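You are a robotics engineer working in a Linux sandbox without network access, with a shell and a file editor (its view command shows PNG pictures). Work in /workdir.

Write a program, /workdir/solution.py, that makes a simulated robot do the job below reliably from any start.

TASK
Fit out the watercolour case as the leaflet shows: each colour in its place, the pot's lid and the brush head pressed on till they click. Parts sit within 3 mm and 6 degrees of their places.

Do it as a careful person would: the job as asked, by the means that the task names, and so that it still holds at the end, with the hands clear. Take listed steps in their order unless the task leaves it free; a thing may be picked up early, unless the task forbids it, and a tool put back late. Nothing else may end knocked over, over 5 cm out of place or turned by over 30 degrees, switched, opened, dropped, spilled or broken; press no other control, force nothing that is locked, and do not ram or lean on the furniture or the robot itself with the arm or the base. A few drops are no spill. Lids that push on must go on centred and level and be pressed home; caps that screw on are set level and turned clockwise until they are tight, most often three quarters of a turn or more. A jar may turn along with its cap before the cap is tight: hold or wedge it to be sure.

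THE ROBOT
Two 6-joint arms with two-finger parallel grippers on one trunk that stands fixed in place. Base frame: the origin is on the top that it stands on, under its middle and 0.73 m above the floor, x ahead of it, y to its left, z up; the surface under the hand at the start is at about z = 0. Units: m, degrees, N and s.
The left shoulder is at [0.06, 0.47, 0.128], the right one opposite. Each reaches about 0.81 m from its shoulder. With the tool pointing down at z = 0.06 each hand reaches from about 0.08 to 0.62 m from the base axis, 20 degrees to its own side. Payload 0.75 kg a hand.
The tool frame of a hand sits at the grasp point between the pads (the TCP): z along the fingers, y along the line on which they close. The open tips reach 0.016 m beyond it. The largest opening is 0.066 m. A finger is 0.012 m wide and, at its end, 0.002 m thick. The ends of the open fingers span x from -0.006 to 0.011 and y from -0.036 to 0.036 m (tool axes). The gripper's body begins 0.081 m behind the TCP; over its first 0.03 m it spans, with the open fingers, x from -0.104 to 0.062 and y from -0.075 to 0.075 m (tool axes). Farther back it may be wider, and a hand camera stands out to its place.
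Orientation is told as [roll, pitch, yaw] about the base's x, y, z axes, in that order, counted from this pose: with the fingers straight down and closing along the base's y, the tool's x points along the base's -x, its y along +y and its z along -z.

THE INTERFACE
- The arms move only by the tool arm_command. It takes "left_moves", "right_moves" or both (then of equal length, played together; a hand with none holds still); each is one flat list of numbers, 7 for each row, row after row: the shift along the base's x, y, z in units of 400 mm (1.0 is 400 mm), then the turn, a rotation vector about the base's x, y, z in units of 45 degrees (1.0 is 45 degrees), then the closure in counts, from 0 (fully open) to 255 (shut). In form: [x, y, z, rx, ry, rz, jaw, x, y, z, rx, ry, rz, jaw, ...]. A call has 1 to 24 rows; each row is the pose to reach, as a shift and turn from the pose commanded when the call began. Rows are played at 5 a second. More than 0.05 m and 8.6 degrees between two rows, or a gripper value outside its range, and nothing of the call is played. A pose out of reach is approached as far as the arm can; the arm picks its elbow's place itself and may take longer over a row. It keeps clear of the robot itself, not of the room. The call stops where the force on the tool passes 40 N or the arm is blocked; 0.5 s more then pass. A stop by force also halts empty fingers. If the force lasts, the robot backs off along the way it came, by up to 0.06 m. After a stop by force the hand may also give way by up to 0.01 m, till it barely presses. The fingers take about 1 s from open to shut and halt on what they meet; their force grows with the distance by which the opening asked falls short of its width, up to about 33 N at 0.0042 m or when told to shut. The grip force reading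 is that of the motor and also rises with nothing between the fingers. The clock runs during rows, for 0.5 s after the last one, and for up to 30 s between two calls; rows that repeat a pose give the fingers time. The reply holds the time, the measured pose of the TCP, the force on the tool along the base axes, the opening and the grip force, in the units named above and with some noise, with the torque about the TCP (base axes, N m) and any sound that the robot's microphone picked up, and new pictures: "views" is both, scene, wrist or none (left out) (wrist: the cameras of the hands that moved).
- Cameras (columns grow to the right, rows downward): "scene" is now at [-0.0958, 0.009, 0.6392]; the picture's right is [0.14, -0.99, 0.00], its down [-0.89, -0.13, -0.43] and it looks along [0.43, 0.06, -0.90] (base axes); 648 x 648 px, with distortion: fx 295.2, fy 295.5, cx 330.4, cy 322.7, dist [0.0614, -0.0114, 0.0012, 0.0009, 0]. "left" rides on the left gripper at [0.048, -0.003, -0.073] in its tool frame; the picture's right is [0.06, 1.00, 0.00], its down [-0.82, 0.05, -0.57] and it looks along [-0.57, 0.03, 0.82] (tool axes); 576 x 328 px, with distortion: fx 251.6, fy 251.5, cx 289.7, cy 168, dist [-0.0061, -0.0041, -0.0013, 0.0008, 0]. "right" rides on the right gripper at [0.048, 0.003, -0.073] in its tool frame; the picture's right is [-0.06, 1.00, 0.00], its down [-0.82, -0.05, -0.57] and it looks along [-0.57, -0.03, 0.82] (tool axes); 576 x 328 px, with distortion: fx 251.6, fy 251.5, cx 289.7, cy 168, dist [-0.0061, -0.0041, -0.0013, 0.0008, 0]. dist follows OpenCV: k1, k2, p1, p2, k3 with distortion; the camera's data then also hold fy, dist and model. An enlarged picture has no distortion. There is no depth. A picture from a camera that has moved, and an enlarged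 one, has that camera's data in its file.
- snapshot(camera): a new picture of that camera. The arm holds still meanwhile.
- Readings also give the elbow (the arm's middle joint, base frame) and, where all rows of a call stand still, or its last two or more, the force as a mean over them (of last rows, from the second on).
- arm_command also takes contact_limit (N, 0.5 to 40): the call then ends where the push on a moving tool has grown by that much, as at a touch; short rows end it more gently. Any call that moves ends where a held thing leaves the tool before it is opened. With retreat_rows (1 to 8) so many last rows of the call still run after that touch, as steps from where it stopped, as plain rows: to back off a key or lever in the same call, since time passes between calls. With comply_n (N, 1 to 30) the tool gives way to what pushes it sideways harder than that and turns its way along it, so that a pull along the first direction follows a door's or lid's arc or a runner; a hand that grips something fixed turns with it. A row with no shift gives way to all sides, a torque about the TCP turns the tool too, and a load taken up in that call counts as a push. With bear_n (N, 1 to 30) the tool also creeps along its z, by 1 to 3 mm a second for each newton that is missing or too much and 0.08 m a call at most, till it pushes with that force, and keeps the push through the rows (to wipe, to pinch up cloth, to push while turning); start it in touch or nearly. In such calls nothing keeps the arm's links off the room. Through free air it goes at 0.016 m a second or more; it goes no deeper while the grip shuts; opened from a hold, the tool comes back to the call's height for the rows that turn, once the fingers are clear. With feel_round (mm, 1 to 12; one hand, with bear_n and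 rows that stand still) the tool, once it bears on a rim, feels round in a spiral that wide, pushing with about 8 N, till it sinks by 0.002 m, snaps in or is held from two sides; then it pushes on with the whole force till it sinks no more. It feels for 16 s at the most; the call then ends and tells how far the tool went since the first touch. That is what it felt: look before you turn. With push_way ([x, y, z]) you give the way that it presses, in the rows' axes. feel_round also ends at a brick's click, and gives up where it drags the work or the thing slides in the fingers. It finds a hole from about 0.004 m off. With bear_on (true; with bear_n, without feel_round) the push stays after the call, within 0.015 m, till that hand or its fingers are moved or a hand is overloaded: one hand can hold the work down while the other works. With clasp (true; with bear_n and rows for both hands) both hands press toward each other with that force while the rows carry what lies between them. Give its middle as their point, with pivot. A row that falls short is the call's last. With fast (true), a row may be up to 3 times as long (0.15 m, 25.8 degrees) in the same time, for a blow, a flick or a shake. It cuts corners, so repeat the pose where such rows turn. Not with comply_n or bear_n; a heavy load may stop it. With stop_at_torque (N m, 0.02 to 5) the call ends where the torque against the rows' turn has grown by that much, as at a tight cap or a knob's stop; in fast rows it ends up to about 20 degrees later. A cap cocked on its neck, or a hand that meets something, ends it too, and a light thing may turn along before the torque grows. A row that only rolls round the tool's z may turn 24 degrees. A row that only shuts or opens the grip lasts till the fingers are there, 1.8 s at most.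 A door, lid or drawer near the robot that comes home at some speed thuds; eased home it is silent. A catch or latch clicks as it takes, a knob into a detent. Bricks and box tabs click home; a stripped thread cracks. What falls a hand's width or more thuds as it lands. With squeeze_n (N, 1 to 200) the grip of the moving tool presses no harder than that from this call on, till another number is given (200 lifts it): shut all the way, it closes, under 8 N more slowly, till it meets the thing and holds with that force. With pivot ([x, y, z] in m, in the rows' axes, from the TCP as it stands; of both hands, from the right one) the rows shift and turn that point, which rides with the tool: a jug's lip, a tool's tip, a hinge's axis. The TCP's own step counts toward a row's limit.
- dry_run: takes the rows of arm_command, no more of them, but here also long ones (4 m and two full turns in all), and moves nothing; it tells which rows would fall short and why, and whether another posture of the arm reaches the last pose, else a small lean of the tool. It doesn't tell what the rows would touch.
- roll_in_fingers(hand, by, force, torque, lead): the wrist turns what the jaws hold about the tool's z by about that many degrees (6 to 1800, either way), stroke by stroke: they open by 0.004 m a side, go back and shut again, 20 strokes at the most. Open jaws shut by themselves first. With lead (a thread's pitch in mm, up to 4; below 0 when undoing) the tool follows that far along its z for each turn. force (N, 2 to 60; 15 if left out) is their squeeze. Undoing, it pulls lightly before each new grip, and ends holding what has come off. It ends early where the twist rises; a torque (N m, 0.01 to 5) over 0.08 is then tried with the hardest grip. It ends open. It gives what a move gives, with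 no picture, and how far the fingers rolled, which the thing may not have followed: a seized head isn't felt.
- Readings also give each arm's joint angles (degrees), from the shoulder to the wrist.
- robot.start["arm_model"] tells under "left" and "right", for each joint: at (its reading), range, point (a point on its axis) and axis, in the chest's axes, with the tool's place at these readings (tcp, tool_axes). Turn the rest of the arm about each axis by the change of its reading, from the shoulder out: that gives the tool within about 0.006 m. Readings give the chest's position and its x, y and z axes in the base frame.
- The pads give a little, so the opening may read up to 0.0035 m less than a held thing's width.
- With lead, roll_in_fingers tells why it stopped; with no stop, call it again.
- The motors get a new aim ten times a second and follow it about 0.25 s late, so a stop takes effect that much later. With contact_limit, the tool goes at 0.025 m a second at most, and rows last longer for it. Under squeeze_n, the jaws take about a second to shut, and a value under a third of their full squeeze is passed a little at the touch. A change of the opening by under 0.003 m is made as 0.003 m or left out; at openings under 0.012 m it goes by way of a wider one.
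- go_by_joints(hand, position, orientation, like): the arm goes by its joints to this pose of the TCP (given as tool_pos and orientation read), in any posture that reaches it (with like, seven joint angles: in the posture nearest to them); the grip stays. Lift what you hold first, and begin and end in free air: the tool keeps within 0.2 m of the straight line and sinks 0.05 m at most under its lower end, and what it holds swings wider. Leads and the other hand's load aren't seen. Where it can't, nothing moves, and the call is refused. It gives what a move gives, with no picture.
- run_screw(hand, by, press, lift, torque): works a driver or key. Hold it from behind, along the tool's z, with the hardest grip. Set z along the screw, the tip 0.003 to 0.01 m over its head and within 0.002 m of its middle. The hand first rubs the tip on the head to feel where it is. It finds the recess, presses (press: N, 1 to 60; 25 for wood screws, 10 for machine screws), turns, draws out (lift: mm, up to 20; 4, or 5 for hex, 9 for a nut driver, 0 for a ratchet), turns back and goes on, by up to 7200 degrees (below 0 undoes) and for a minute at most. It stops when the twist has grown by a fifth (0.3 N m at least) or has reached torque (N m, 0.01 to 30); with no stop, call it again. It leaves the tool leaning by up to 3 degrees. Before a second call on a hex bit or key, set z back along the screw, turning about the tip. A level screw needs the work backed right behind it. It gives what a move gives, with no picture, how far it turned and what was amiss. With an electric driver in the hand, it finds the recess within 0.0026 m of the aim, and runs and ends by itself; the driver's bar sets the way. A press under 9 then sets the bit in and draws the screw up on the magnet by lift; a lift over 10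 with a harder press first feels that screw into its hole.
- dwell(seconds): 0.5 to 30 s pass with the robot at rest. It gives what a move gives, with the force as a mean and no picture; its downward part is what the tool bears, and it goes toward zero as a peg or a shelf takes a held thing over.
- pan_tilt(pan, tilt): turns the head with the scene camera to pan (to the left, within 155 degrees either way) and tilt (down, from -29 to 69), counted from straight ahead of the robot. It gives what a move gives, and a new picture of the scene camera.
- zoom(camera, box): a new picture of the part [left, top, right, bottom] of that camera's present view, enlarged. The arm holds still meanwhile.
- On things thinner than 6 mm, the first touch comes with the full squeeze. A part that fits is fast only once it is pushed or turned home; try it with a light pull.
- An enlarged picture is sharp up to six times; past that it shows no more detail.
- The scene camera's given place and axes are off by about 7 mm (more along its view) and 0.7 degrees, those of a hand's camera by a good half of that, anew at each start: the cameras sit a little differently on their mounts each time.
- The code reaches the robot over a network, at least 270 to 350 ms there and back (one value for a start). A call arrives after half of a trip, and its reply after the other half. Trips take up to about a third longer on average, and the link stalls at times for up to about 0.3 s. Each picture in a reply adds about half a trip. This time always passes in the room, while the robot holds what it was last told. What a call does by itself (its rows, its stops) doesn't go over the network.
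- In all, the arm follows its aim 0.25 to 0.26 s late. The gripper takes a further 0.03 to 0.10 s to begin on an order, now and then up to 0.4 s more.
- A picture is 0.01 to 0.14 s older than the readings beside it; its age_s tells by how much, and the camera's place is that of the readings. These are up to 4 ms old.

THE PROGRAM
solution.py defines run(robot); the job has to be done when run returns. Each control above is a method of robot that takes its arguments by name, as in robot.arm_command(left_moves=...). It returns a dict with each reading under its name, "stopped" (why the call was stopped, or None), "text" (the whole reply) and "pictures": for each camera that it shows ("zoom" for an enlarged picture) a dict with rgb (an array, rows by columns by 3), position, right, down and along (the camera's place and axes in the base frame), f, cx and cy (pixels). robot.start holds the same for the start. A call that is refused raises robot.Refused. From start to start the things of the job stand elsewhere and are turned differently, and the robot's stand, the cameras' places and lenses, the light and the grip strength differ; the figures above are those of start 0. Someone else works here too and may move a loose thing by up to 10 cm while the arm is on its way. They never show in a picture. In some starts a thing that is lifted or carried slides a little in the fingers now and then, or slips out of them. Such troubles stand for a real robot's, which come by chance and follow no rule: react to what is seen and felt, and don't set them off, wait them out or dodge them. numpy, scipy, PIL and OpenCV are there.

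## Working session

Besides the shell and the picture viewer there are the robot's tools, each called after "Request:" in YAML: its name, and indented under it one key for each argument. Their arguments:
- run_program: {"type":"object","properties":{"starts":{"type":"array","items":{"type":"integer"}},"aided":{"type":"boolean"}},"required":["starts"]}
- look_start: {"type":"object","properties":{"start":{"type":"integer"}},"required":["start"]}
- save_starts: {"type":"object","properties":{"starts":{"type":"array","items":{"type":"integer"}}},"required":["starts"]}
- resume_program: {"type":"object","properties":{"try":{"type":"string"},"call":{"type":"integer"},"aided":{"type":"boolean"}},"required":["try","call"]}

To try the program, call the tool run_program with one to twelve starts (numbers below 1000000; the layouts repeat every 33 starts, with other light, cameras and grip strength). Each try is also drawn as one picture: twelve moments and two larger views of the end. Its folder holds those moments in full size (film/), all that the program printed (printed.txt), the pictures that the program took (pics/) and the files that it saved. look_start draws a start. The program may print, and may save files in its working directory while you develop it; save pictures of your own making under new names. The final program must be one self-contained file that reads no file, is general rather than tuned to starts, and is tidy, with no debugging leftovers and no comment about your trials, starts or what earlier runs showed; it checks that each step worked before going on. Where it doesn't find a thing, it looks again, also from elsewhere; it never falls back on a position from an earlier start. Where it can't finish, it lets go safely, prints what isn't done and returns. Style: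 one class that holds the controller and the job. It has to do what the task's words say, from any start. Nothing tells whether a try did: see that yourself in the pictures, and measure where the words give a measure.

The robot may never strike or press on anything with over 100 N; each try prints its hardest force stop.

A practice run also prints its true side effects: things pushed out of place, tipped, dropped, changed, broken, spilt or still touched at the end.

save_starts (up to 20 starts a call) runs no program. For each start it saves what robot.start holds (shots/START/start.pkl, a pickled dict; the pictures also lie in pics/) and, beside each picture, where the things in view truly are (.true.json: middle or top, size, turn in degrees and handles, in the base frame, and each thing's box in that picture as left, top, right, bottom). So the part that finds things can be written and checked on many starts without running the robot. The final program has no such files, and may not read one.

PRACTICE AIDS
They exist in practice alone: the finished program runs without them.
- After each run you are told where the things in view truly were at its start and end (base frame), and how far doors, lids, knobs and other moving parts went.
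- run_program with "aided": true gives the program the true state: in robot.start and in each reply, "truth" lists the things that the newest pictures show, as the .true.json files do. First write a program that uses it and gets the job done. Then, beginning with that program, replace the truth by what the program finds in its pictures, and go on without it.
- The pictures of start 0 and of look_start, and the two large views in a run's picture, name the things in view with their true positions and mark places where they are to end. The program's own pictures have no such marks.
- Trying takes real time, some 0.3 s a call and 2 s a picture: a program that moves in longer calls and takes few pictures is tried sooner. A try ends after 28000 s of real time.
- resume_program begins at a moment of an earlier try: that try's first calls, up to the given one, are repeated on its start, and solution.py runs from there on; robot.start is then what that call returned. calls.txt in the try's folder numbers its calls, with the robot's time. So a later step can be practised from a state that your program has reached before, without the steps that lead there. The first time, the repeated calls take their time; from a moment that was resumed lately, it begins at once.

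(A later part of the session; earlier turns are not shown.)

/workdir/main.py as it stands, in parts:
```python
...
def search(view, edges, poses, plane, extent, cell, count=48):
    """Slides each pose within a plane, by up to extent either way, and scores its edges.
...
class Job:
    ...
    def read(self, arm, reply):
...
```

View /tmp/a.png

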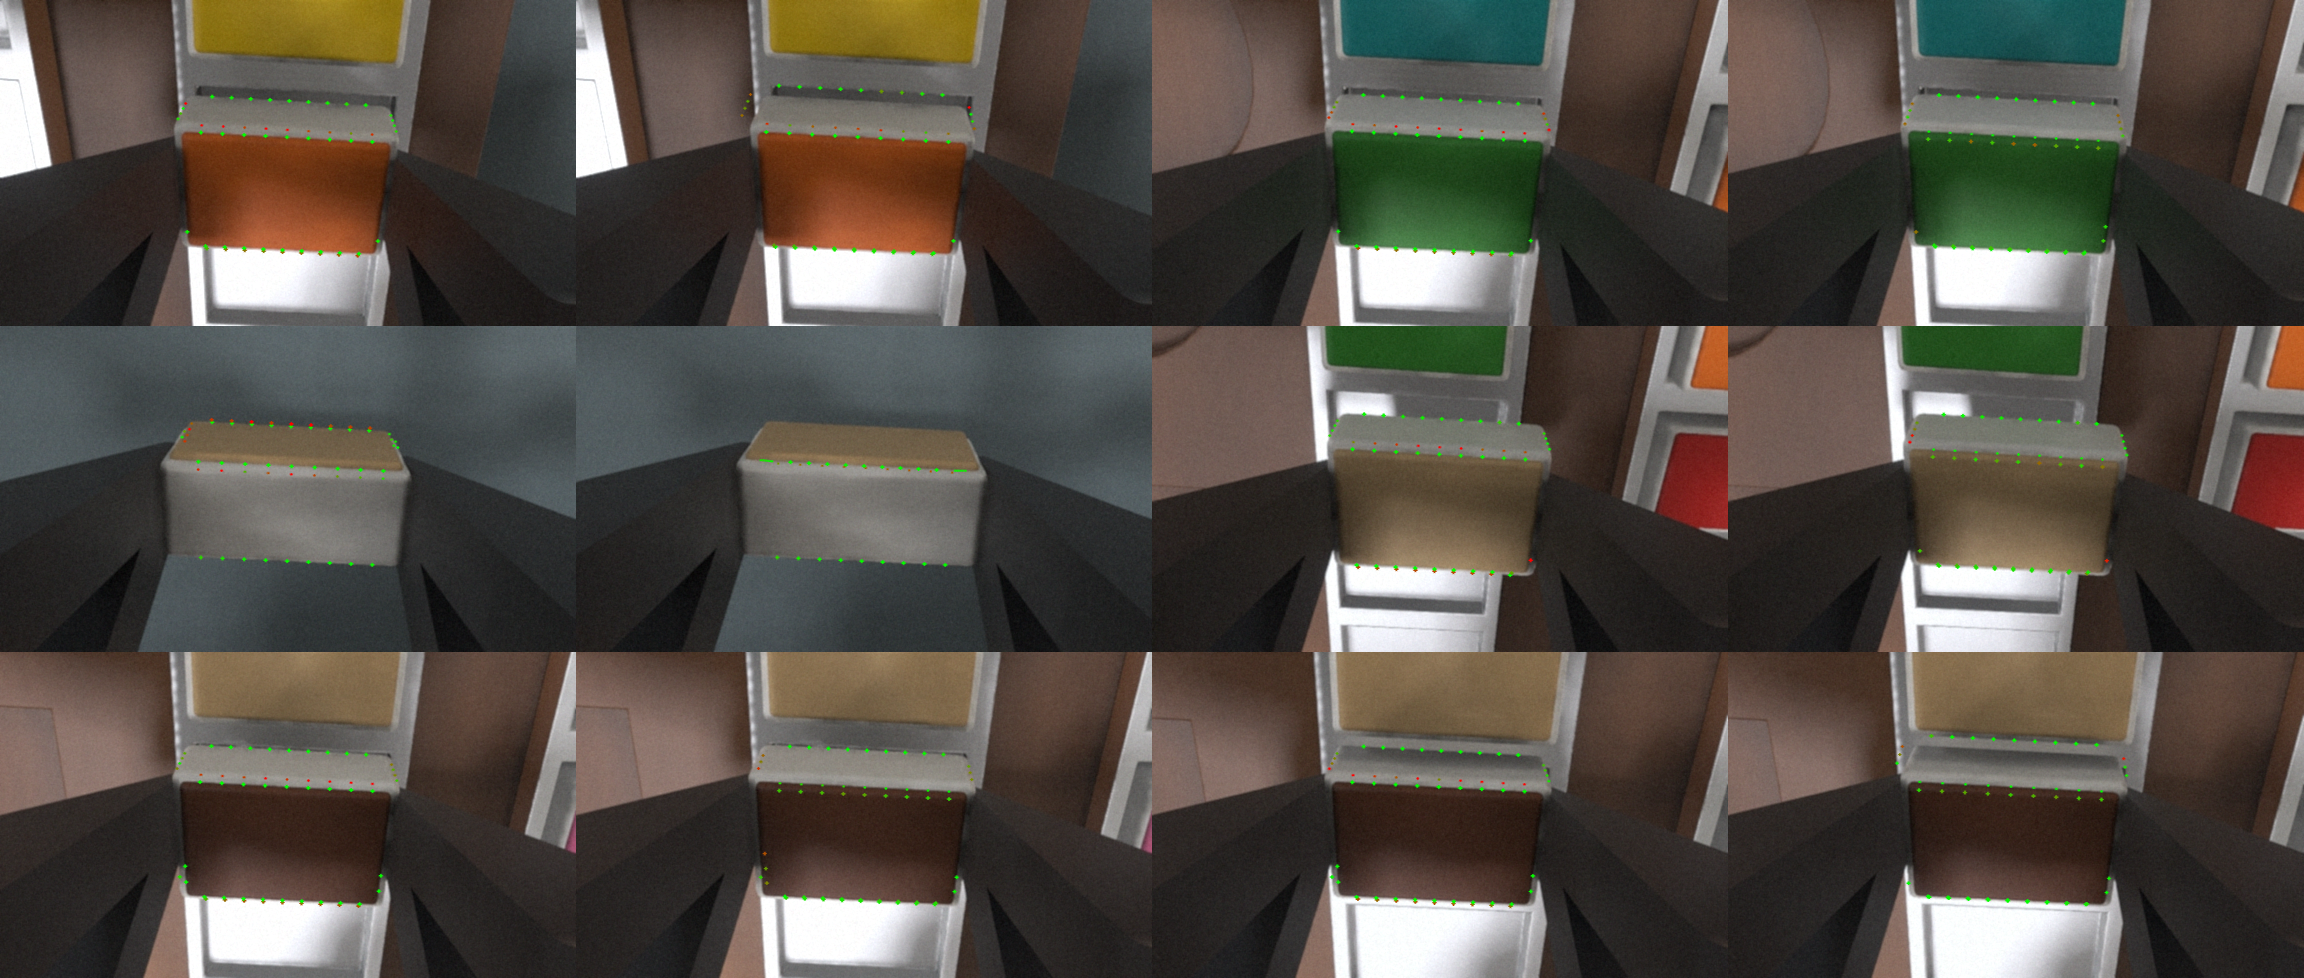

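```bash
cd /workdir; python3 - <<'P'
import glob,re,numpy as np
R={'lid':[],'head':[]}
for f in sorted(glob.glob('runs/0[345]*/log.txt')):
    if f[5:8]<'038':continue
    L=open(f).read().split('\n');tag=None
    for i,l in enumerate(L):
        m=re.search(r'== plan (.*?) (left|right)',l)
        if m:tag=m[1].split()[-1]
        if ' p [' in l and ' p [' not in L[i-1] and 'HEARD' not in L[i-1] and tag in R:
            m=re.search(r'-> \[(.*?)\]',L[i-1]) if 'lower' in L[i-1] else None
            j=i
            while ' p [' in L[j] or 'HEARD' in L[j]:j+=1
            h=float(m[1].split()[2]) if m else np.nan
            R[tag].append((round(h,1),'snap' if any('snap' in x for x in L[i-1:j]) else 'NO:'+L[j].split('s ',1)[1].strip()[:14]+f[5:-8],))
for k,v in R.items():print(k,len(v),sorted(v,key=lambda x:-np.nan_to_num(x[0]))[:60])
P
sed -n '/== plan brush head/,/CHECK/p' runs/051_start89/log.txt | cut -c1-150;  sed -n '/== plan brush head/,/CHECK/p' runs/051_start60/log.txt | cut -c1-150
```

```text
lid 41 [(7.1, 'NO:TROUBLE the li051_start93'), (2.2, 'snap'), (1.4, 'snap'), (1.2, 'snap'), (1.0, 'snap'), (0.9, 'snap'), (0.8, 'snap'), (0.8, 'snap'), (0.7, 'snap'), (0.7, 'snap'), (0.7, 'snap'), (0.6, 'snap'), (0.6, 'snap'), (0.6, 'snap'), (0.5, 'snap'), (0.5, 'snap'), (0.5, 'snap'), (0.5, 'snap'), (0.5, 'snap'), (0.3, 'snap'), (0.2, 'snap'), (0.2, 'snap'), (0.2, 'snap'), (0.2, 'snap'), (0.1, 'snap'), (0.1, 'snap'), (0.1, 'snap'), (nan, 'snap'), (nan, 'snap'), (-0.0, 'snap'), (nan, 'snap'), (0.0, 'snap'), (nan, 'snap'), (0.0, 'snap'), (nan, 'snap'), (nan, 'snap'), (nan, 'snap'), (-0.1, 'snap'), (-0.2, 'snap'), (-0.2, 'snap'), (-0.5, 'snap')]
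head 54 [(9.4, 'snap'), (9.1, 'snap'), (8.9, 'snap'), (8.8, 'snap'), (8.6, 'snap'), (8.6, 'snap'), (8.5, 'snap'), (8.4, 'snap'), (8.3, 'snap'), (8.1, 'snap'), (8.1, 'snap'), (8.0, 'snap'), (8.0, 'snap'), (8.0, 'snap'), (7.2, 'snap'), (7.0, 'snap'), (7.0, 'snap'), (6.9, 'snap'), (6.9, 'snap'), (6.8, 'snap'), (6.8, 'snap'), (6.7, 'snap'), (6.6, 'snap'), (6.5, 'snap'), (6.5, 'snap'), (6.5, 'snap'), (6.5, 'snap'), (6.4, 'snap'), (6.4, 'snap'), (6.4, 'snap'), (6.4, 'snap'), (6.3, 'snap'), (6.3, 'snap'), (6.3, 'snap'), (6.3, 'snap'), (6.2, 'snap'), (6.2, 'snap'), (6.2, 'snap'), (6.1, 'snap'), (6.1, 'snap'), (6.0, 'snap'), (6.0, 'snap'), (6.0, 'snap'), (6.0, 'snap'), (6.0, 'snap'), (6.0, 'snap'), (5.9, 'snap'), (5.9, 'snap'), (5.7, 'snap'), (5.7, 'snap'), (5.5, 'snap'), (5.5, 'snap'), (5.4, 'snap'), (5.4, 'snap')]
209 1698s == plan brush head right final 3.77 lean [23. 22.] [ 248. -194.   41.] [315.  80. 119.]
210 1705s refind 0.94 [ 3.8  0.2  0.5  0.4 -0.7  0.1]
210 1716s took 11.30 12.00
211 1721s   grasp 0.79 [-0.19  0.19 -1.01  0.57 -1.14 -0.22]
212 1721s   reg 0.54 0.78 [ 1.42  1.11  0.12  0.05 -0.08  0.02] base [-0.45  0.04  0.  ]
213 1724s   grasp 0.80 [ 0.13  0.01  0.01  0.02 -0.21 -0.01]
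214 1724s   reg 0.51 0.79 [ 1.33  0.59  0.3   0.09 -0.05  0.06] base [ 0.18 -0.15  0.  ]
214 1730s   plunge False 3 h 4.6 [-0.3  0.2  0.2 -0.  -0.1] -> [-0.1 -0.1  9.7] f [-2. -7.  1.]
214 1735s   rub 2.20 [ 0.3 -1.2  6.9 -0.4  0.  -0.1] f [2. 6. 6.]
214 1736s   lower 4.00 [ 0.33 -0.98  6.91 -0.09] -> [ 0.46  0.56  7.25  0.43 -0.3   0.09] f [ 5. 12.  3.]
214 1738s   lower 0.00 [0.46 0.56 7.25 0.09] -> [ 0.54  2.67  7.    1.04 -0.46  0.13] f [3. 6. 9.]
214 1740s     p [-1.4 -1.4  6.3 -0.4  0.3  0. ] [-3. -9.  6.]
214 1741s     p [-0.5 -0.8  5.6 -0.2  0.1  0. ] [ 3.  4. 12.]
214 1741s HEARD snap
214 1743s     p [-1.  -1.8  1.3 -0.8  0.4  0.1] [ 1.  2. 14.]
214 1743s   HOME [-1.  -1.8  1.3 -0.8  0.4  0.1]
215 1750s   reg 0.54 0.76 [1.26 0.41 0.47 0.1  0.   0.1 ] base [0.4  0.06 0.  ]
216 1750s CHECK brush head True 0.82 [-0.5 -1.1  2.3 -1.3  0.9  0. ]
184 1558s == plan brush head right final 3.31 lean [23. 22.] [ 244. -284.   41.] [308. -11. 119.]
185 1569s refind 0.85 [-1.6  1.3  0.5  0.6  0.5  0.1]
185 1580s took 11.10 12.00
186 1586s   grasp 0.79 [-0.3  -0.29 -0.79 -0.77 -0.81  0.31]
187 1586s   reg 0.48 0.77 [-1.    1.07 -0.4   0.02  0.06  0.16] base [-0.08 -0.11  0.  ]
188 1590s   grasp 0.77 [ 0.3   0.01 -0.22 -0.01 -0.55  0.  ]
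189 1590s   reg 0.49 0.74 [-1.07  1.04 -0.53  0.03 -0.02  0.13] base [-0.07  0.02 -0.  ]
189 1602s   plunge False 7 h 4.7 [-1.4  1.6  0.7  0.7  0.7] -> [-2.   2.8 11.3] f [-4. -5.  3.]
189 1607s   rub 2.20 [ 0.1 -0.1 10.8  0.2  0.  -0.1] f [3. 3. 8.]
189 1612s   rub 3 [-1.2  0.  10.1 -0.   0.3 -0.1] f [-2. -2.  6.]
189 1617s   rub 3.80 [-1.   1.5  9.3  0.3 -0.1 -0. ] f [1. 2. 6.]
190 1617s   grasp 0.62 [-0.13  0.51 -0.24  1.24  1.87 -0.52]
191 1617s   reg 0.49 0.62 [-1.    0.8  -0.8   0.02 -0.    0.21] base [0.43 0.08 0.  ]
191 1628s   plunge True 6 h 2.5 [-0.   0.4 -1.  -0.9 -2.7] -> [0.7 1.1 8.9] f [1. 0. 2.]
191 1630s   lower 4.00 [ 0.24  1.64  8.91 -2.74] -> [ 1.51  0.86  6.79  0.46  0.02 -0.03] f [1. 2. 7.]
191 1632s   lower 0.00 [ 1.51  0.86  6.79 -0.03] -> [ 1.51  2.68  5.67  0.98 -0.24 -0.23] f [2. 4. 8.]
191 1633s     p [-0.3 -0.1  5.2  0.3  0.  -0. ] [-1. -0.  8.]
191 1635s     p [-0.2 -0.3  5.1  0.2  0.   0.1] [-0.  1. 11.]
191 1636s     p [-0.8 -1.5  4.8 -0.1  0.3  0.2] [-2. -3. 15.]
191 1638s     p [-1.3 -1.7  3.4 -0.1  0.3  0.2] [ 3.  5. 18.]
191 1638s HEARD snap
191 1639s     p [-1.9 -3.7 -3.5 -1.2  0.6  0.4] [ 2.  3. 16.]
191 1639s   HOME [-1.9 -3.7 -3.5 -1.2  0.6  0.4]
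192 1646s   reg 0.52 0.70 [-0.33  0.3   0.25  0.04  0.14  0.27] base [ 0.13  0.14 -0.  ]
193 1646s CHECK brush head True 0.77 [ 0.2 -0.3  0.1 -0.7  0.4  0. ]
```

```bash
cd /workdir; ls; cat build.sh; wc -l src/*.py; cat src/i_handle.py
```

```text
__pycache__
build.sh
dev
main.py
mont.py
pics
runs
shots
solution.py
src
start0
#!/bin/bash
cd /workdir; python3 - <<'P'
import glob,re
s=''.join(open(f).read() for f in sorted(glob.glob('src/[a-z]_*.py')))
s=re.sub(r'\n+(# -{20,} \w[^\n]*\n)',r'\n\n\n\1',s)
s=re.sub(r'\n+(class Job|def run\(robot)',r'\n\n\n\1',s)
open('main.py','w').write(s)
P
   151 src/a_geom.py
   227 src/b_shapes.py
   291 src/c_vision.py
   129 src/d_gripper.py
   259 src/e_job.py
   247 src/f_detect.py
   152 src/g_plan.py
    64 src/h_calibrate.py
   293 src/i_handle.py
   164 src/j_run.py
     3 src/z_run.py
  1980 total

    # ------------------------------------------------------------ handling

    def look_at(self, arm, model, pose, margin):
        """A hand view of a model at a pose, with a level margin around it."""
        corners = grid((-1, 1), (-1, 1), (-1, 1)) * (model.half + margin * (1 - pose[2, :3] ** 2))
        return self.balance(self.hand_view(arm, carry(pose, corners)), arm.name)

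    def refind(self, arm, thing):
        """Measures a loose thing with the hand camera; tells whether it is near where it was last seen."""
        model, others = thing.shape, [other for other in self.things if other is not thing]
        view = self.look_at(arm, model, thing.pose, 22)
        poses = [thing.pose, *lookalikes(model, thing.pose)]
        if model is PAN:
            poses.append(thing.pose @ turn(X, np.pi))
        seen = best_of(self.examine(view, model, pose, others, 10) for pose in poses)
        plain = model.sure + 0.1
        if seen.score < plain or not lies_flat(seen.pose):
            spots = self.candidates(view, model, thing.pose[:3, 3], 20)
            rivals = [rival for rival in self.detect(spots, model, 1, others)
                      if rival.score > plain or abs(rival.pose[2, 2] - thing.pose[2, 2]) < 0.7]
            seen = best_of([seen, self.examine(view, model, levelled(seen.pose), others), *rivals])
        thing.score = seen.score
        if not is_likely(seen):
            return False
        if model is PAN:
            self.read_paint(view, thing, seen, others)
        thing.pose, thing.looks = nearest_twin(model, seen.pose, thing.pose), thing.looks + 1
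        return True

    def read_paint(self, view, pan, seen, others):
        """Adds to what is known of a pan's paint; the paint's outline also tells which face has it."""
        reverse = self.examine(view, PAN, seen.pose @ turn(X, np.pi), others)
        if abs(unit((view.pose - seen.pose)[:3, 3]) @ seen.pose[:3, 2]) > 0.6:
            seen.paints += 12 * np.clip([[-1], [1]] * np.array(seen.match - reverse.match), 0, 0.2)
        if seen.pose[:3, 2] @ pan.pose[:3, 2] < 0:
            turn_over(seen)
        pan.paints = np.minimum(pan.paints, pan.paints[::-1] + 1.5) + seen.paints

    def approach(self, thing, plan):
        """Brings the hand before a thing and looks at it."""
        arm, tool, obstacles = plan.arm, thing.pose @ plan.pick, self.obstacles(thing)
        *wide, narrow = np.minimum(plan.width + plan.spare + np.array([10, 5, 0]), FULL_OPENING)
        opening = next((opening for opening in wide
                        if clearance(tool[None], gripper_points(opening), obstacles) > 2), narrow)
        self.make_room(arm)
        self.grip(arm, opening)
        is_long = np.abs(thing.pose[:2, :3] * thing.shape.half).max() > 27
        standoff = 25 * X - 60 * Z if is_long else -32 * Z
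        self.travel(arm, tool @ shift(standoff - self.standing_out(thing.shape, plan.grasp) * Z))
        if not self.refind(arm, thing):
            self.in_vain.append(tool)
            self.missed.append((thing.shape, thing.pose))
            raise RuntimeError("the %s is not where it was" % thing.shape.name)

    def standing_out(self, model, grasp):
        """How far a gripped thing reaches up between the fingers."""
        points = carry(inverse(grasp), model.hull)
        return -points[np.abs(points[:, 0]) < 14, 2].min()

    def take(self, thing, plan):
        """Grips a thing and lifts it."""
        arm, tool = plan.arm, thing.pose @ plan.pick
        self.reach(arm, tool @ shift(-(5 + self.standing_out(thing.shape, plan.grasp)) * Z), 1.3)
        self.reach(arm, tool, 1.0, 6, 4)
        self.move(arm, arm.q)
        self.grip(arm, 0, squeeze_n=thing.shape.squeeze)
        off = gap(inverse(self.tool(arm)) @ thing.pose, inverse(plan.grasp))
        askew = arm.opening > plan.width + 0.6
        arm.grasp = inverse(nudged(inverse(plan.grasp), off * [1, 0, 1, askew, 1, askew]))
        arm.held, arm.width, thing.looks = thing, plan.width, 0
        if arm.opening < plan.width - 7:
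            self.missed.append((thing.shape, thing.pose))
        if askew or arm.opening < plan.width - 7:
            raise RuntimeError("the fingers closed to %.0f mm on the %s" % (arm.opening, thing.shape.name))
        self.reach(arm, self.tool(arm, self.raised(arm, self.tool(arm), tool[2, 3] + 30)), 5, 10)

    def measure_grasp(self, arm, others=()):
        """Finds how the held thing sits between the fingers; tells whether it is seen there."""
        thing = arm.held
        view = self.look_at(arm, thing.shape, self.tool(arm) @ inverse(arm.grasp), 12)
        tool = self.tool(arm)
        before = thing.pose = tool @ inverse(arm.grasp)
        for extent, roll, pitch, depth in ((8, 2, 15, 6), (3, 1.5, 5, 3)):
            turns = spin(tool, grid((-roll, 0, roll), np.linspace(-pitch, pitch, 9), [0]))
            starts = [*matches(view, thing, extent, turns, np.linspace(-depth, depth, 5), others, 3),
                      *shift(spin(tool, grid((-1.5, 1.5), [0], (-1.5, 1.5)))) @ thing.pose, thing.pose]
            fit_best(view, thing, starts, [(thing, leeway((1.5, 0.5, 1), (0.7, 3, 0.7), tool))], others)
            if thing.match > 0.55 and apart(thing.pose, before) < 2:
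                break
        thing.pose = nearest_twin(thing.shape, thing.pose, before) if thing.match > 0.3 else before
        arm.grasp = inverse(thing.pose) @ tool
        return thing.match > 0.3

    def register(self, arm, place):
        """Corrects the arm's calibration, for the moment, on what the hand camera shows around a place."""
        seat = self.seat(place)
        view = self.look_at(arm, place.shape, seat, 45)
        if arm.held:
            arm.held.pose = self.tool(arm) @ inverse(arm.grasp)
        priors, few_marks = [(self.case, None)], place.shape is DISH or place.shape is BLOCK
        for other in self.places:
            distance = apart(self.seat(other), seat) if other.shape is PAN and other.thing else 0
            beside = 10 < distance < (80 if few_marks else 30)
            if other is place.base or beside:
                other.thing.pose = self.seat(other)
                degrees = (0.2, 0.2, 0.5) if other.shape is CARRIER else 1
                priors.append((other.thing, leeway((0.8, 0.8, 0.3), degrees)))
        latest, view.pose = view.pose, inverse(arm.drift) @ view.pose
        starts = [latest, view.pose]
        for thing, _ in priors[:4]:
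            found = matches(view, thing, 9, grid([0], [0], (-1, 0, 1)), (-4, -2, 0, 2, 4), self.things, 3)
            starts += [*(thing.pose @ inverse(found) @ view.pose)]
        if few_marks:
            priors += [(carrier, None) for carrier in self.supports()[2:]]
        fit_best(view, view, starts, priors, self.things, leeway((3, 3, 1.2), (0.25, 0.25, 0.7)))
        arm.drift = view.pose @ inverse(latest) @ arm.drift

    def seat(self, place):
        return place.base.thing.pose @ place.seat

    def lower(self, arm, goal, height):
        """Lowers the held thing, as far as it goes, to a height above a pose; returns its height."""
        self.move(arm, self.joints(arm, shift(height * Z) @ goal @ arm.grasp), 2.5, free=False)
        return self.height(arm, goal)

    def height(self, arm, goal):
        return (self.tool(arm) @ inverse(arm.grasp) - goal)[2, 3]

    def pushing_aim(self, arm, goal, force):
        """Joint aims under which the soft arm pushes the held thing straight down toward a pose."""
        q = self.joints(arm, shift(self.height(arm, goal) * Z) @ goal @ arm.grasp)
        give = -self.slopes(arm, inverse(arm.grasp))[2] / STIFFNESS
        return q + lead(q, np.array([0, 0.9, 0.9, 0, 0, 0])) + arm.bias + force * give

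    def press(self, arm, goal):
        """Presses the held thing home, harder by steps, till it has clicked."""
        for force in range(6, 48, 4):
            if arm.clicked or arm.force[2] > 33:
                break
            if self.height(arm, goal) < -4:
                raise RuntimeError("the %s has missed its seat" % arm.held.shape.name)
            self.play(arm, np.linspace(arm.aim, self.pushing_aim(arm, goal, force), 3)[[1, 2, 2]])

    def let_go(self, arm):
        """Opens the fingers, higher up if their tips are caught in a seat, and backs off."""
        thing, closed, width = arm.held, arm.opening, max(arm.opening, arm.width)
        self.move(arm, arm.q, free=False)
        thing.pose, arm.held = self.tool(arm) @ inverse(arm.grasp), None
        self.grip(arm, width + 8)
        if arm.opening < width + 2:
            self.grip(arm, closed)
            self.move(arm, self.swung(arm, arm.q, 5), 2.5, free=False)
            self.grip(arm, width + 8)
        back = self.standing_out(thing.shape, arm.grasp)
        self.reach(arm, self.tool(arm) @ shift(-(back + 6) * Z), 3, 8, 2)
        self.reach(arm, self.tool(arm) @ shift(-30 * Z), 5, 20, 2)

    def put_down(self, arm, goal):
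        """Sets the held thing down on a free spot."""
        self.travel(arm, shift(18 * Z) @ goal @ arm.grasp)
        self.measure_grasp(arm)
        self.reach(arm, shift(6 * Z) @ goal @ arm.grasp, 1.5)
        for height in (-3, -6, -9):
            if self.lower(arm, goal, height) > height + 2:
                break
        thing = arm.held
        self.let_go(arm)
        thing.pose = shift((goal - thing.pose)[2, 3] * Z) @ thing.pose

    def aim_at(self, arm, place, goal):
        """Looks at the held thing and at its place; returns the pose that it is to have there."""
        if not self.measure_grasp(arm):
            raise RuntimeError("the %s is not seen in the hand" % place.name)
        self.register(arm, place)
        goal = nearest_twin(place.shape, self.seat(place), goal)
        tool = (goal @ arm.grasp)[None]
        room = clearance(tool, gripper_points(arm.width + 6), self.obstacles(arm.held))
        if room[0] < -2 or np.isinf(self.strain(arm, tool)[0]):
            raise RuntimeError("the %s sits badly in the hand" % place.name)
        return goal

    def plunge(self, arm, goal, place):
        """Lines the held thing up over the rim of its seat and dips it in by the shoulder."""
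        rim = shift(place.depth * Z) @ goal
        if self.height(arm, rim) < 1.5:
            self.move(arm, self.swung(arm, arm.q, 4.5 - self.height(arm, rim)), 2.5, free=False)
        above = self.swung(arm, self.joints(arm, rim @ arm.grasp), np.clip(self.height(arm, rim), 2.5, 4.5))
        self.reach(arm, self.tool(arm, above), 0.4 + 0.2 * place.play, tries=6, upright=0.25)
        self.move(arm, self.swung(arm, arm.q, -4 - self.height(arm, rim)), 2.5, free=False)

    def rub(self, arm, goal, radius, centre):
        """Slides the held thing round on the rim, by the wrist alone, so that it can drop in.

        Returns the centre for the next round, which makes up for where this one has ended.
        """
        model = arm.held.shape
        foot = shift(-model.half[2] * Z)
        radii = radius + np.r_[-1.2, np.linspace(-0.7, 0, 16), -radius * np.array([0.3, 0.6, 1])]
        angles = np.arange(len(radii)) * np.pi / 4
        spiral = centre + turn(Z, angles)[:, :2, 0] * radii[:, None]
        aims = np.tile(self.pushing_aim(arm, goal, 3.5), (len(radii), 1))
        aims[:, 3:5] += spiral @ np.linalg.inv(self.slopes(arm, inverse(arm.grasp) @ foot)[:2, 3:5]).T
        aims[:, 5] += (model is CARRIER) * 0.4 * DEG * radii * np.sin(1.5 * angles)
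        self.play(arm, aims)
        astray = ((self.tool(arm) @ inverse(arm.grasp) - goal) @ foot)[:2, 3]
        return np.clip(centre - 0.7 * astray, -2.5, 2.5)

    def has_entered(self, arm, goal, place):
        return self.height(arm, goal) < place.depth - (2.7 if place.shape is CARRIER else 2)

    def push_home(self, arm, goal, place):
        """Takes the held thing down into the seat that it has entered; tells whether it gets there."""
        may_cock = place.shape.is_round and not place.snaps
        if may_cock:
            self.measure_grasp(arm, [self.case])
        for height in np.arange(place.depth - 7, -5, -4):
            if self.height(arm, goal) < 0.8 or self.lower(arm, goal, height) > height + 4:
                break
        if place.snaps:
            self.press(arm, goal)
            return arm.clicked or self.height(arm, goal) < 1
        if may_cock:
            self.measure_grasp(arm, [self.case])
        lean = angle_between((self.tool(arm) @ inverse(arm.grasp))[:3, 2], goal[:3, 2])
        return self.height(arm, goal) < 3 and lean < 4 * DEG

    def put_in(self, arm, goal, place):
        """Puts the held thing into its place, by what the hand camera shows of both.

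        Each failed attempt corrects the aim. The height at which the thing met the rim tells an
        error along the line of sight, and a thing that was half over its seat has tipped toward it.
        """
        self.travel(arm, shift((place.depth + 20) * Z) @ goal @ arm.grasp)
        goal = self.aim_at(arm, place, goal)
        self.reach(arm, shift((place.depth + 6) * Z) @ goal @ arm.grasp, 1.5)
        arm.clicked, correction, centre = False, np.zeros(3), np.zeros(2)
        for attempt in range(8):
            before, goal = arm.grasp, self.aim_at(arm, place, goal)
            tipped = spin(goal @ before @ inverse(arm.grasp), Z) * [1, 1, 0]
            if attempt and np.linalg.norm(tipped) * place.shape.half[:2].max() > 1:
                correction = correction + 1.2 * unit(tipped)
            scatter = (attempt > 1) * self.random.uniform(-1, 1, 6) * [1.2, 1.2, 0, 0, 0, 0.5 * DEG]
            goal = shift(correction) @ nudged(goal, scatter)
            if not self.has_entered(arm, goal, place):
                self.plunge(arm, goal, place)
            if not self.has_entered(arm, goal, place):
                sight = (self.tool(arm) @ arm.mount - goal)[:3, 3] - (place.depth - place.shape.half[2]) * Z
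                step = 0.7 * np.clip(self.height(arm, goal) - place.depth + 0.2, -1, 2) * sight / sight[2]
                correction, goal = correction + step, shift(step) @ goal
            for radius in (2.2, 3, 3.8, 4.6)[:attempt + 3]:
                if not self.has_entered(arm, goal, place):
                    centre = self.rub(arm, goal, radius, centre)
            if self.has_entered(arm, goal, place):
                if self.push_home(arm, goal, place):
                    place.clicked = arm.clicked
                    return self.let_go(arm)
                self.reach(arm, shift((place.depth + 6) * Z) @ goal @ arm.grasp, 1.5, 5)
        raise RuntimeError("the %s doesn't go in" % place.name)

    def sits(self, view, thing, place):
        """Measures a thing near a place, and tells whether it sits in it."""
        expected, others = thing.pose, [other for other in self.things if other is not thing]
        seat, prior = nearest_twin(thing.shape, self.seat(place), expected), leeway((2, 2, 1), (1.5, 1.5, 3))
        starts = [*matches(view, thing, 5, others=others, count=2), expected, seat, *cocked(place, seat)]
        fit_best(view, thing, starts, [(thing, prior)], others)
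        for pose in cocked(place, seat, 1.6) if place.shape is PAN else ():
            rival = SimpleNamespace(shape=PAN, pose=pose)
            fit(view, [(rival, prior)], others, reaches=(5, 4, 3, 2, 2))
            if rival.match > thing.match + 0.03:
                thing.pose, thing.match = rival.pose, rival.match
        if thing.match < 0.5:
            thing.pose = expected
            return False
        if place.shape is PAN:
            misfits = paint_misfits(view, thing, others)
            thing.paints = thing.paints + misfits
            if max(misfits[0, place.paint], thing.paints[0, place.paint] - thing.paints.min()) > 1.5:
                return False
        off = gap(nearest_twin(thing.shape, thing.pose, seat), seat) / (1 + place.snaps)
        proud = off[2] > min(0.3 + place.depth / 3, 2.4)
        if proud or np.linalg.norm(off[:2]) > 2.2 or np.linalg.norm(off[3:]) > 4 * DEG:
            return False
        thing.pose = self.seat(place)
        return True

    def check(self, arm, thing, place):
        """Looks whether a thing sits in its place, and notes the place as filled or vacant."""
        self.register(arm, place)
        view = self.look_at(arm, thing.shape, self.seat(place), 15)
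        done = self.sits(view, thing, place) and (place.clicked or not place.snaps)
        place.thing = thing if done else None
        return done
```

```bash
cd /workdir; cat src/j_run.py src/z_run.py; cat src/g_plan.py
```

```text
    # ------------------------------------------------------------ the job

    def loose(self):
        """The parts that are not in their places."""
        settled = [self.board, self.case] + [place.thing for place in self.places]
        return [thing for thing in self.things
                if thing.shape is not STAND and all(thing is not other for other in settled)]

    def choose(self, place):
        """The loose thing that belongs in a place, if it has been found."""
        loose = [thing for thing in self.loose() if thing.shape is place.shape]
        if place.shape is not PAN or not loose:
            return min(loose, key=lambda thing: apart(thing.pose, self.seat(place)), default=None)
        vacant = [other.paint for other in self.places if other.shape is PAN and not other.thing]
        misfits = np.array([thing.paints.min(0)[vacant] for thing in loose])
        for row, column in zip(*linear_sum_assignment(misfits)):
            rivals = np.sum(misfits[row] < misfits[row, column] + 1) - 1
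            if vacant[column] == place.paint and (len(loose) == len(vacant) or not rivals):
                if loose[row].paints[:, place.paint].argmin():
                    turn_over(loose[row])
                return loose[row]
        return None

    def nearest_to(self, thing, pose, room):
        """The loose thing that comes nearest to this one at a pose, if it leaves less than room."""
        hull = np.pad(thing.shape.hull, ((0, 0), (0, 1)))
        near = [(clearance(pose[None], hull, [other])[0], other)
                for other in self.loose() if other is not thing]
        least, other = min(near, key=lambda entry: entry[0], default=(room, None))
        return other if least < room else None

    def advance(self, place):
        """Makes one transfer: of the part that belongs in a place, or of one that is in its way."""
        if not self.choose(place):
            self.look_around(place)
        thing, seat = self.choose(place), self.seat(place)
        variety = np.clip(place.tries - 2, 0, 6)
        place.tries += 1
        plan = self.plan(thing, seat, variety)
        blocker = self.nearest_to(thing, seat, 1 if plan else 25)
        if not plan and not blocker:
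            blocker = self.nearest_to(thing, thing.pose, 25)
        if blocker:
            thing, plan = blocker, self.plan(blocker, None, variety)
        if not plan:
            arm = None if thing.looks else self.view_from_side(thing.pose[:3, 3], 170)
            if arm and self.refind(arm, thing):
                return
            raise RuntimeError("the fingers can't get at the %s" % place.name)
        planned = thing.pose
        self.approach(thing, plan)
        mistaken = not blocker and self.choose(place) is not thing
        shifted, turned = np.linalg.norm(gap(thing.pose, planned).reshape(2, 3), axis=1)
        if mistaken or shifted > 6 or turned > 6 * DEG * min(thing.looks, 4):
            return
        if not blocker and apart(thing.pose, seat) < 6 and self.check(plan.arm, thing, place):
            return
        self.take(thing, plan)
        if plan.final:
            self.put_in(plan.arm, plan.goal, place)
            self.check(plan.arm, thing, place)
        else:
            self.put_down(plan.arm, plan.goal)

    def free_hand(self, arm, gently=True):
        """Gets a hand clear after a step went wrong, and sets down what it still holds."""
        self.play(arm, np.array([arm.aim] * 4))
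        if arm.held and arm.opening > arm.width - 7:
            if gently:
                self.rise(arm, 25)
                arm.held.pose = self.tool(arm) @ inverse(arm.grasp)
                self.put_down(arm, self.plan_rest(arm))
            else:
                self.let_go(arm)
        arm.held = None
        self.grip(arm, min(arm.opening + 9, FULL_OPENING))
        self.rise(arm, 40)

    def recover(self):
        """Frees the hands, and looks at everything anew."""
        for attempt in range(5):
            try:
                for arm in self.arms:
                    if not arm.parked:
                        self.free_hand(arm, gently=attempt < 3)
                return self.survey()
            except self.troubles as trouble:
                self.note(trouble)
        raise RuntimeError("the hands can't get clear")

    def succeeds(self, step, *arguments):
        """Takes a step of the job, and recovers if it goes wrong."""
        try:
            step(*arguments)
            return True
        except self.troubles as trouble:
            self.note(trouble)
            self.recover()
            return False

    def fill(self, place):
        """Makes a few transfers toward filling a place."""
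        for _ in range(4):
            due = place.base.thing and not place.thing and self.time < TIME_LIMIT
            if not due or not self.succeeds(self.advance, place):
                break

    def check_closely(self, place):
        """Takes a hand camera to a filled place to check it anew."""
        place.thing.pose = self.seat(place)
        arm = self.view_from_side(place.thing.pose[:3, 3], 150)
        if arm:
            self.check(arm, place.thing, place)

    def review(self):
        """Looks over the case, first with the scene camera, and reopens the places that are wrong."""
        self.make_room(None)
        self.follow_case()
        filled = [place for place in self.places if place.thing]
        doubted = []
        for place in [place for place in filled if all(other.base is not place for other in filled)]:
            view = self.scene_view(self.seat(place)[:3, 3], place.shape.half.max() + 12)
            if not self.sits(self.balance(view, "scene"), place.thing, place):
                doubted.append(place)
        for place in doubted:
            self.check_closely(place)
        self.make_room(None)

    def note(self, trouble):
        print("Trying again:", trouble)

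    def prepare(self):
        self.make_room(None)
        self.find_case()
        for arm in self.arms:
            self.calibrate(arm)
            self.park(arm)
        self.recover()

    def withdraw(self):
        """Lets go of everything and takes the hands away, as far as that can be done."""
        for arm in self.arms:
            for gently in (True, False):
                try:
                    if self.case and not arm.parked:
                        self.free_hand(arm, gently)
                        self.park(arm)
                except self.troubles as trouble:
                    self.note(trouble)

    def run(self):
        try:
            self.prepare()
            for _ in range(4):
                for step in sorted({place.step for place in self.places}):
                    for place in 5 * [place for place in self.places if place.step == step]:
                        self.fill(place)
                if self.succeeds(self.review) and all(place.thing for place in self.places):
                    return print("The case is fitted out.")
        except self.troubles as trouble:
            print("Giving up:", trouble)
        self.withdraw()
        print("Not done:", ", ".join(place.name for place in self.places if not place.thing) or "anything")

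def run(robot):
    Job(robot).run()

    # ------------------------------------------------------------ planning

    def obstacles(self, *ignored):
        """The parts and what stands fixed: table, cleats, leaflet, wall, neighbour, robot."""
        foot = self.case.pose @ shift(-self.case.pose[2, 3] * Z)
        fixed = [solid((3000, 3000, 100), shift(-50 * Z)),
                 solid((210, 40, 44), foot), solid((40, 292, 44), foot),
                 solid(2 * LEAFLET.half + [100, 16, 10], self.leaflet.pose),
                 solid((100, 3000, 2000), foot @ shift(415 * X)),
                 solid((330, 600, 24), foot @ shift(-725 * Y)),
                 solid((290, 600, 150), foot @ shift(-755 * Y))]
        fixed += [solid((width, width, 2 * height), np.eye(4), True)
                  for width, height in ((114, 45), (88, 110), (66, 700))]
        fixed += [solid((width, width, 2 * height), shift(arm.links.shoulder * [1, 1, 0]), True)
                  for arm in self.arms for width, height in ((216, 12), (140, 170))]
        return fixed + [thing for thing in self.things if all(thing is not i for i in ignored)]

    def strain(self, arm, tools, tight=False):
        """A cost of the arm's posture at each tool pose.

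        It is infinite out of reach and, unless tight spots are allowed, close to the arm's base.
        """
        q = self.joints(arm, tools)
        slack = np.minimum(q - POSTURE[0], POSTURE[1] - q) / DEG
        lean = angle_between(tools[..., :3, 2], -Z) / DEG
        cost = np.exp(-slack.clip(0) / 12) @ [20, 1, 5, 1, 2, 1] + (lean / 25) ** 2
        folded = q[:, 2] > 120 * DEG
        if folded.any():
            lack = BASE_ROOM - room_to_base(arm.links, q[folded])
            cost[folded] += lack.clip(0) / 4 if tight else np.where(lack > -10, np.inf, 0)
        return np.where((slack.min(-1) > 0) & (lean < 65), cost, np.inf)

    def grasp_costs(self, arm, model, pose, obstacles, wanted=True, spare=8, tight=False):
        """For each grasp of a model at this pose, its least cost and the tool pose that has it.

        Poses like those that were approached in vain cost more.
        """
        options = self.grasps[model.name]
        tools = pose @ symmetries(model)[:, None] @ options.poses
        cost = np.where(wanted & (tools[..., 2, 2] < -0.4), options.costs, np.inf)
        for tool in self.in_vain:
            cost += 4 * (np.abs((tools - tool) / [1, 1, 1, 60]).max((2, 3)) < 0.35)
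        for lift in (0, 30):
            open_ = np.isfinite(cost)
            if open_.any():
                cost[open_] += self.strain(arm, shift(lift * Z) @ tools[open_], tight) / 2
        for width in np.unique(options.widths):
            open_ = np.isfinite(cost) & (options.widths == width)
            if open_.any():
                room = clearance(tools[open_], gripper_points(width + spare), obstacles)
                cost[open_] += np.where(room > 0.3, 3 / (room.clip(0) + 0.5), np.inf)
        return cost.min(0), tools[cost.argmin(0), np.arange(cost.shape[1])]

    def is_allowed(self, arm, tool, ask):
        """Whether the robot lets a hand come this near to its base; in doubt, ask a dry run."""
        inward = unit((arm.links.shoulder - tool[:3, 3]) * [1, 1, 0])
        outside, q = self.joints(arm, shift([60 * Z - 100 * inward, 4 * inward - 3 * Z]) @ tool)
        room = room_to_base(arm.links, q)
        if not (ask and -12 < room < BASE_ROOM):
            return room > BASE_ROOM
        aims = np.vstack([np.linspace(arm.aim, outside, 12)[1:], q + lead(q, 0)])
        return "short" not in self.robot.dry_run(**self.rows(arm, aims, 85))["text"]

    def picks(self, thing, obstacles):
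        """The pose to grip a thing at, the opening to spare, and each arm's costs and tool poses."""
        model, least, best = thing.shape, np.inf, None
        for penalty, offset, degrees in dodges(model):
            if least < penalty + 3:
                break
            pose = nudged(thing.pose @ shift(offset * X), np.r_[0, 0, 0, DEG * degrees * Z])
            spare = 8 + abs(degrees) / 3
            picks = [self.grasp_costs(arm, model, pose, obstacles, True, spare, True) for arm in self.arms]
            for arm, (costs, tools) in zip(self.arms, picks):
                costs += abs(degrees) / 4 * (self.grasps[model.name].widths == 2 * model.half.max())
                for rank, i in enumerate(np.argsort(costs)[:np.isfinite(costs).sum()]):
                    costs[i] += 0 if self.is_allowed(arm, tools[i], ask=rank < 24) else np.inf
            cost = penalty + min(costs.min() for costs, _ in picks)
            if cost <= least:
                least, best = cost, (pose, spare, picks)
        return best

    def resting_poses(self, thing, near, count=200):
        """Free places where a thing can be put down, level, on the way to a point."""
        model, poses = thing.shape, []
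        _table, *obstacles = self.obstacles(thing, self.board)
        hull = np.pad(model.hull, ((0, 0), (0, 1)))
        faces = [Z] if thing.pose[2, 2] > 0.4 else [Z, Z, X, Y][:3 if model.is_round else 4]
        if thing.pose[2, 2] < -0.4:
            faces[:2] = -Z, X
        for _ in range(12 * count):
            face = faces[len(poses) % len(faces)]
            pose = turn(Z, self.random.uniform(0, 2 * np.pi)) @ levelled(np.eye(4), face)
            pose[:2, 3] = self.case.pose[:2, 3] + self.random.uniform((-230, -380), (140, 380))
            points = carry(pose, model.hull)
            ground = np.r_[self.ground(points, 6), self.ground(points, -6)]
            off_base = min(np.linalg.norm((pose[:3, 3] - arm.links.shoulder)[:2]) for arm in self.arms) > 200
            if off_base and np.ptp(ground) < 1 and ground[0] < 20:
                pose[2, 3] = ground[0] - points[:, 2].min()
                poses.append(pose)
        poses = np.array(poses)
        room = clearance(poses, hull, obstacles)
        detour = sum(np.linalg.norm(poses[:, :3, 3] - end, axis=1) for end in (thing.pose[:3, 3], near))
        cost = np.where(room > 10, detour / 250 + 20 / room.clip(1), np.inf)
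        best = [i for i in np.argsort(cost)[:count] if np.isfinite(cost[i])]
        return poses[best], cost[best]

    def plan(self, thing, seat=None, variety=0):
        """The next transfer that brings a thing to its seat, or just aside: arm, grasp and goal.

        Random costs of up to variety lead to other grasps than those that have failed.
        """
        model, obstacles, plans = thing.shape, self.obstacles(thing), []
        gripped, spare, picks = self.picks(thing, obstacles)
        whims, ends = variety * self.random.random((2, len(picks[0][0]))) ** 0.3, picks

        def ready(pose):
            return pose[2, 2] > 0.5 or model.is_round

        def consider(side, puts, extra, final):
            cost = picks[side][0] + puts[0] + extra + whims[side]
            best = cost.argmin()
            grasp, pick = inverse(np.array([gripped, thing.pose])) @ picks[side][1][best]
            plans.append(SimpleNamespace(
                cost=cost[best], arm=self.arms[side], grasp=grasp, pick=pick, spare=spare, final=final,
                width=self.grasps[model.name].widths[best], goal=puts[1][best] @ inverse(grasp)))

        if seat is not None:
            ends = [self.grasp_costs(arm, model, seat, obstacles) for arm in self.arms]
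            for side in (0, 1) if ready(thing.pose) else ():
                consider(side, ends[side], 0, True)
        if all(plan.cost > 10 - variety / 2 for plan in plans):
            toward = (thing.pose if seat is None else seat)[:3, 3]
            righting = self.grasps[model.name].righting
            for pose, detour in zip(*self.resting_poses(thing, toward)):
                puts = [self.grasp_costs(arm, model, pose, obstacles,
                                         np.isfinite(np.minimum(pick[0], end[0])) | righting)
                        for arm, pick, end in zip(self.arms, picks, ends)]
                onward = min([30 - 10 * pose[2, 2] + put[0][righting].min(initial=15) for put in puts]
                             + [(put[0] + end[0]).min() for put, end in zip(puts, ends) if ready(pose)])
                for side in (0, 1):
                    consider(side, puts[side], 2 + detour + onward, False)
        best = min(plans, key=lambda plan: plan.cost)
        return best if np.isfinite(best.cost) else None

    def plan_rest(self, arm):
        """A free spot nearby where the arm can put down what it holds."""
        poses, costs = self.resting_poses(arm.held, arm.held.pose[:3, 3])
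        tools = poses @ arm.grasp
        room = clearance(tools, gripper_points(arm.opening + 9), self.obstacles(arm.held))
        strain = (self.strain(arm, tools) + self.strain(arm, shift(30 * Z) @ tools)) / 2
        return poses[np.argmin(costs + strain.clip(0, 1e4) + 30 * (1 - room).clip(0))]
```

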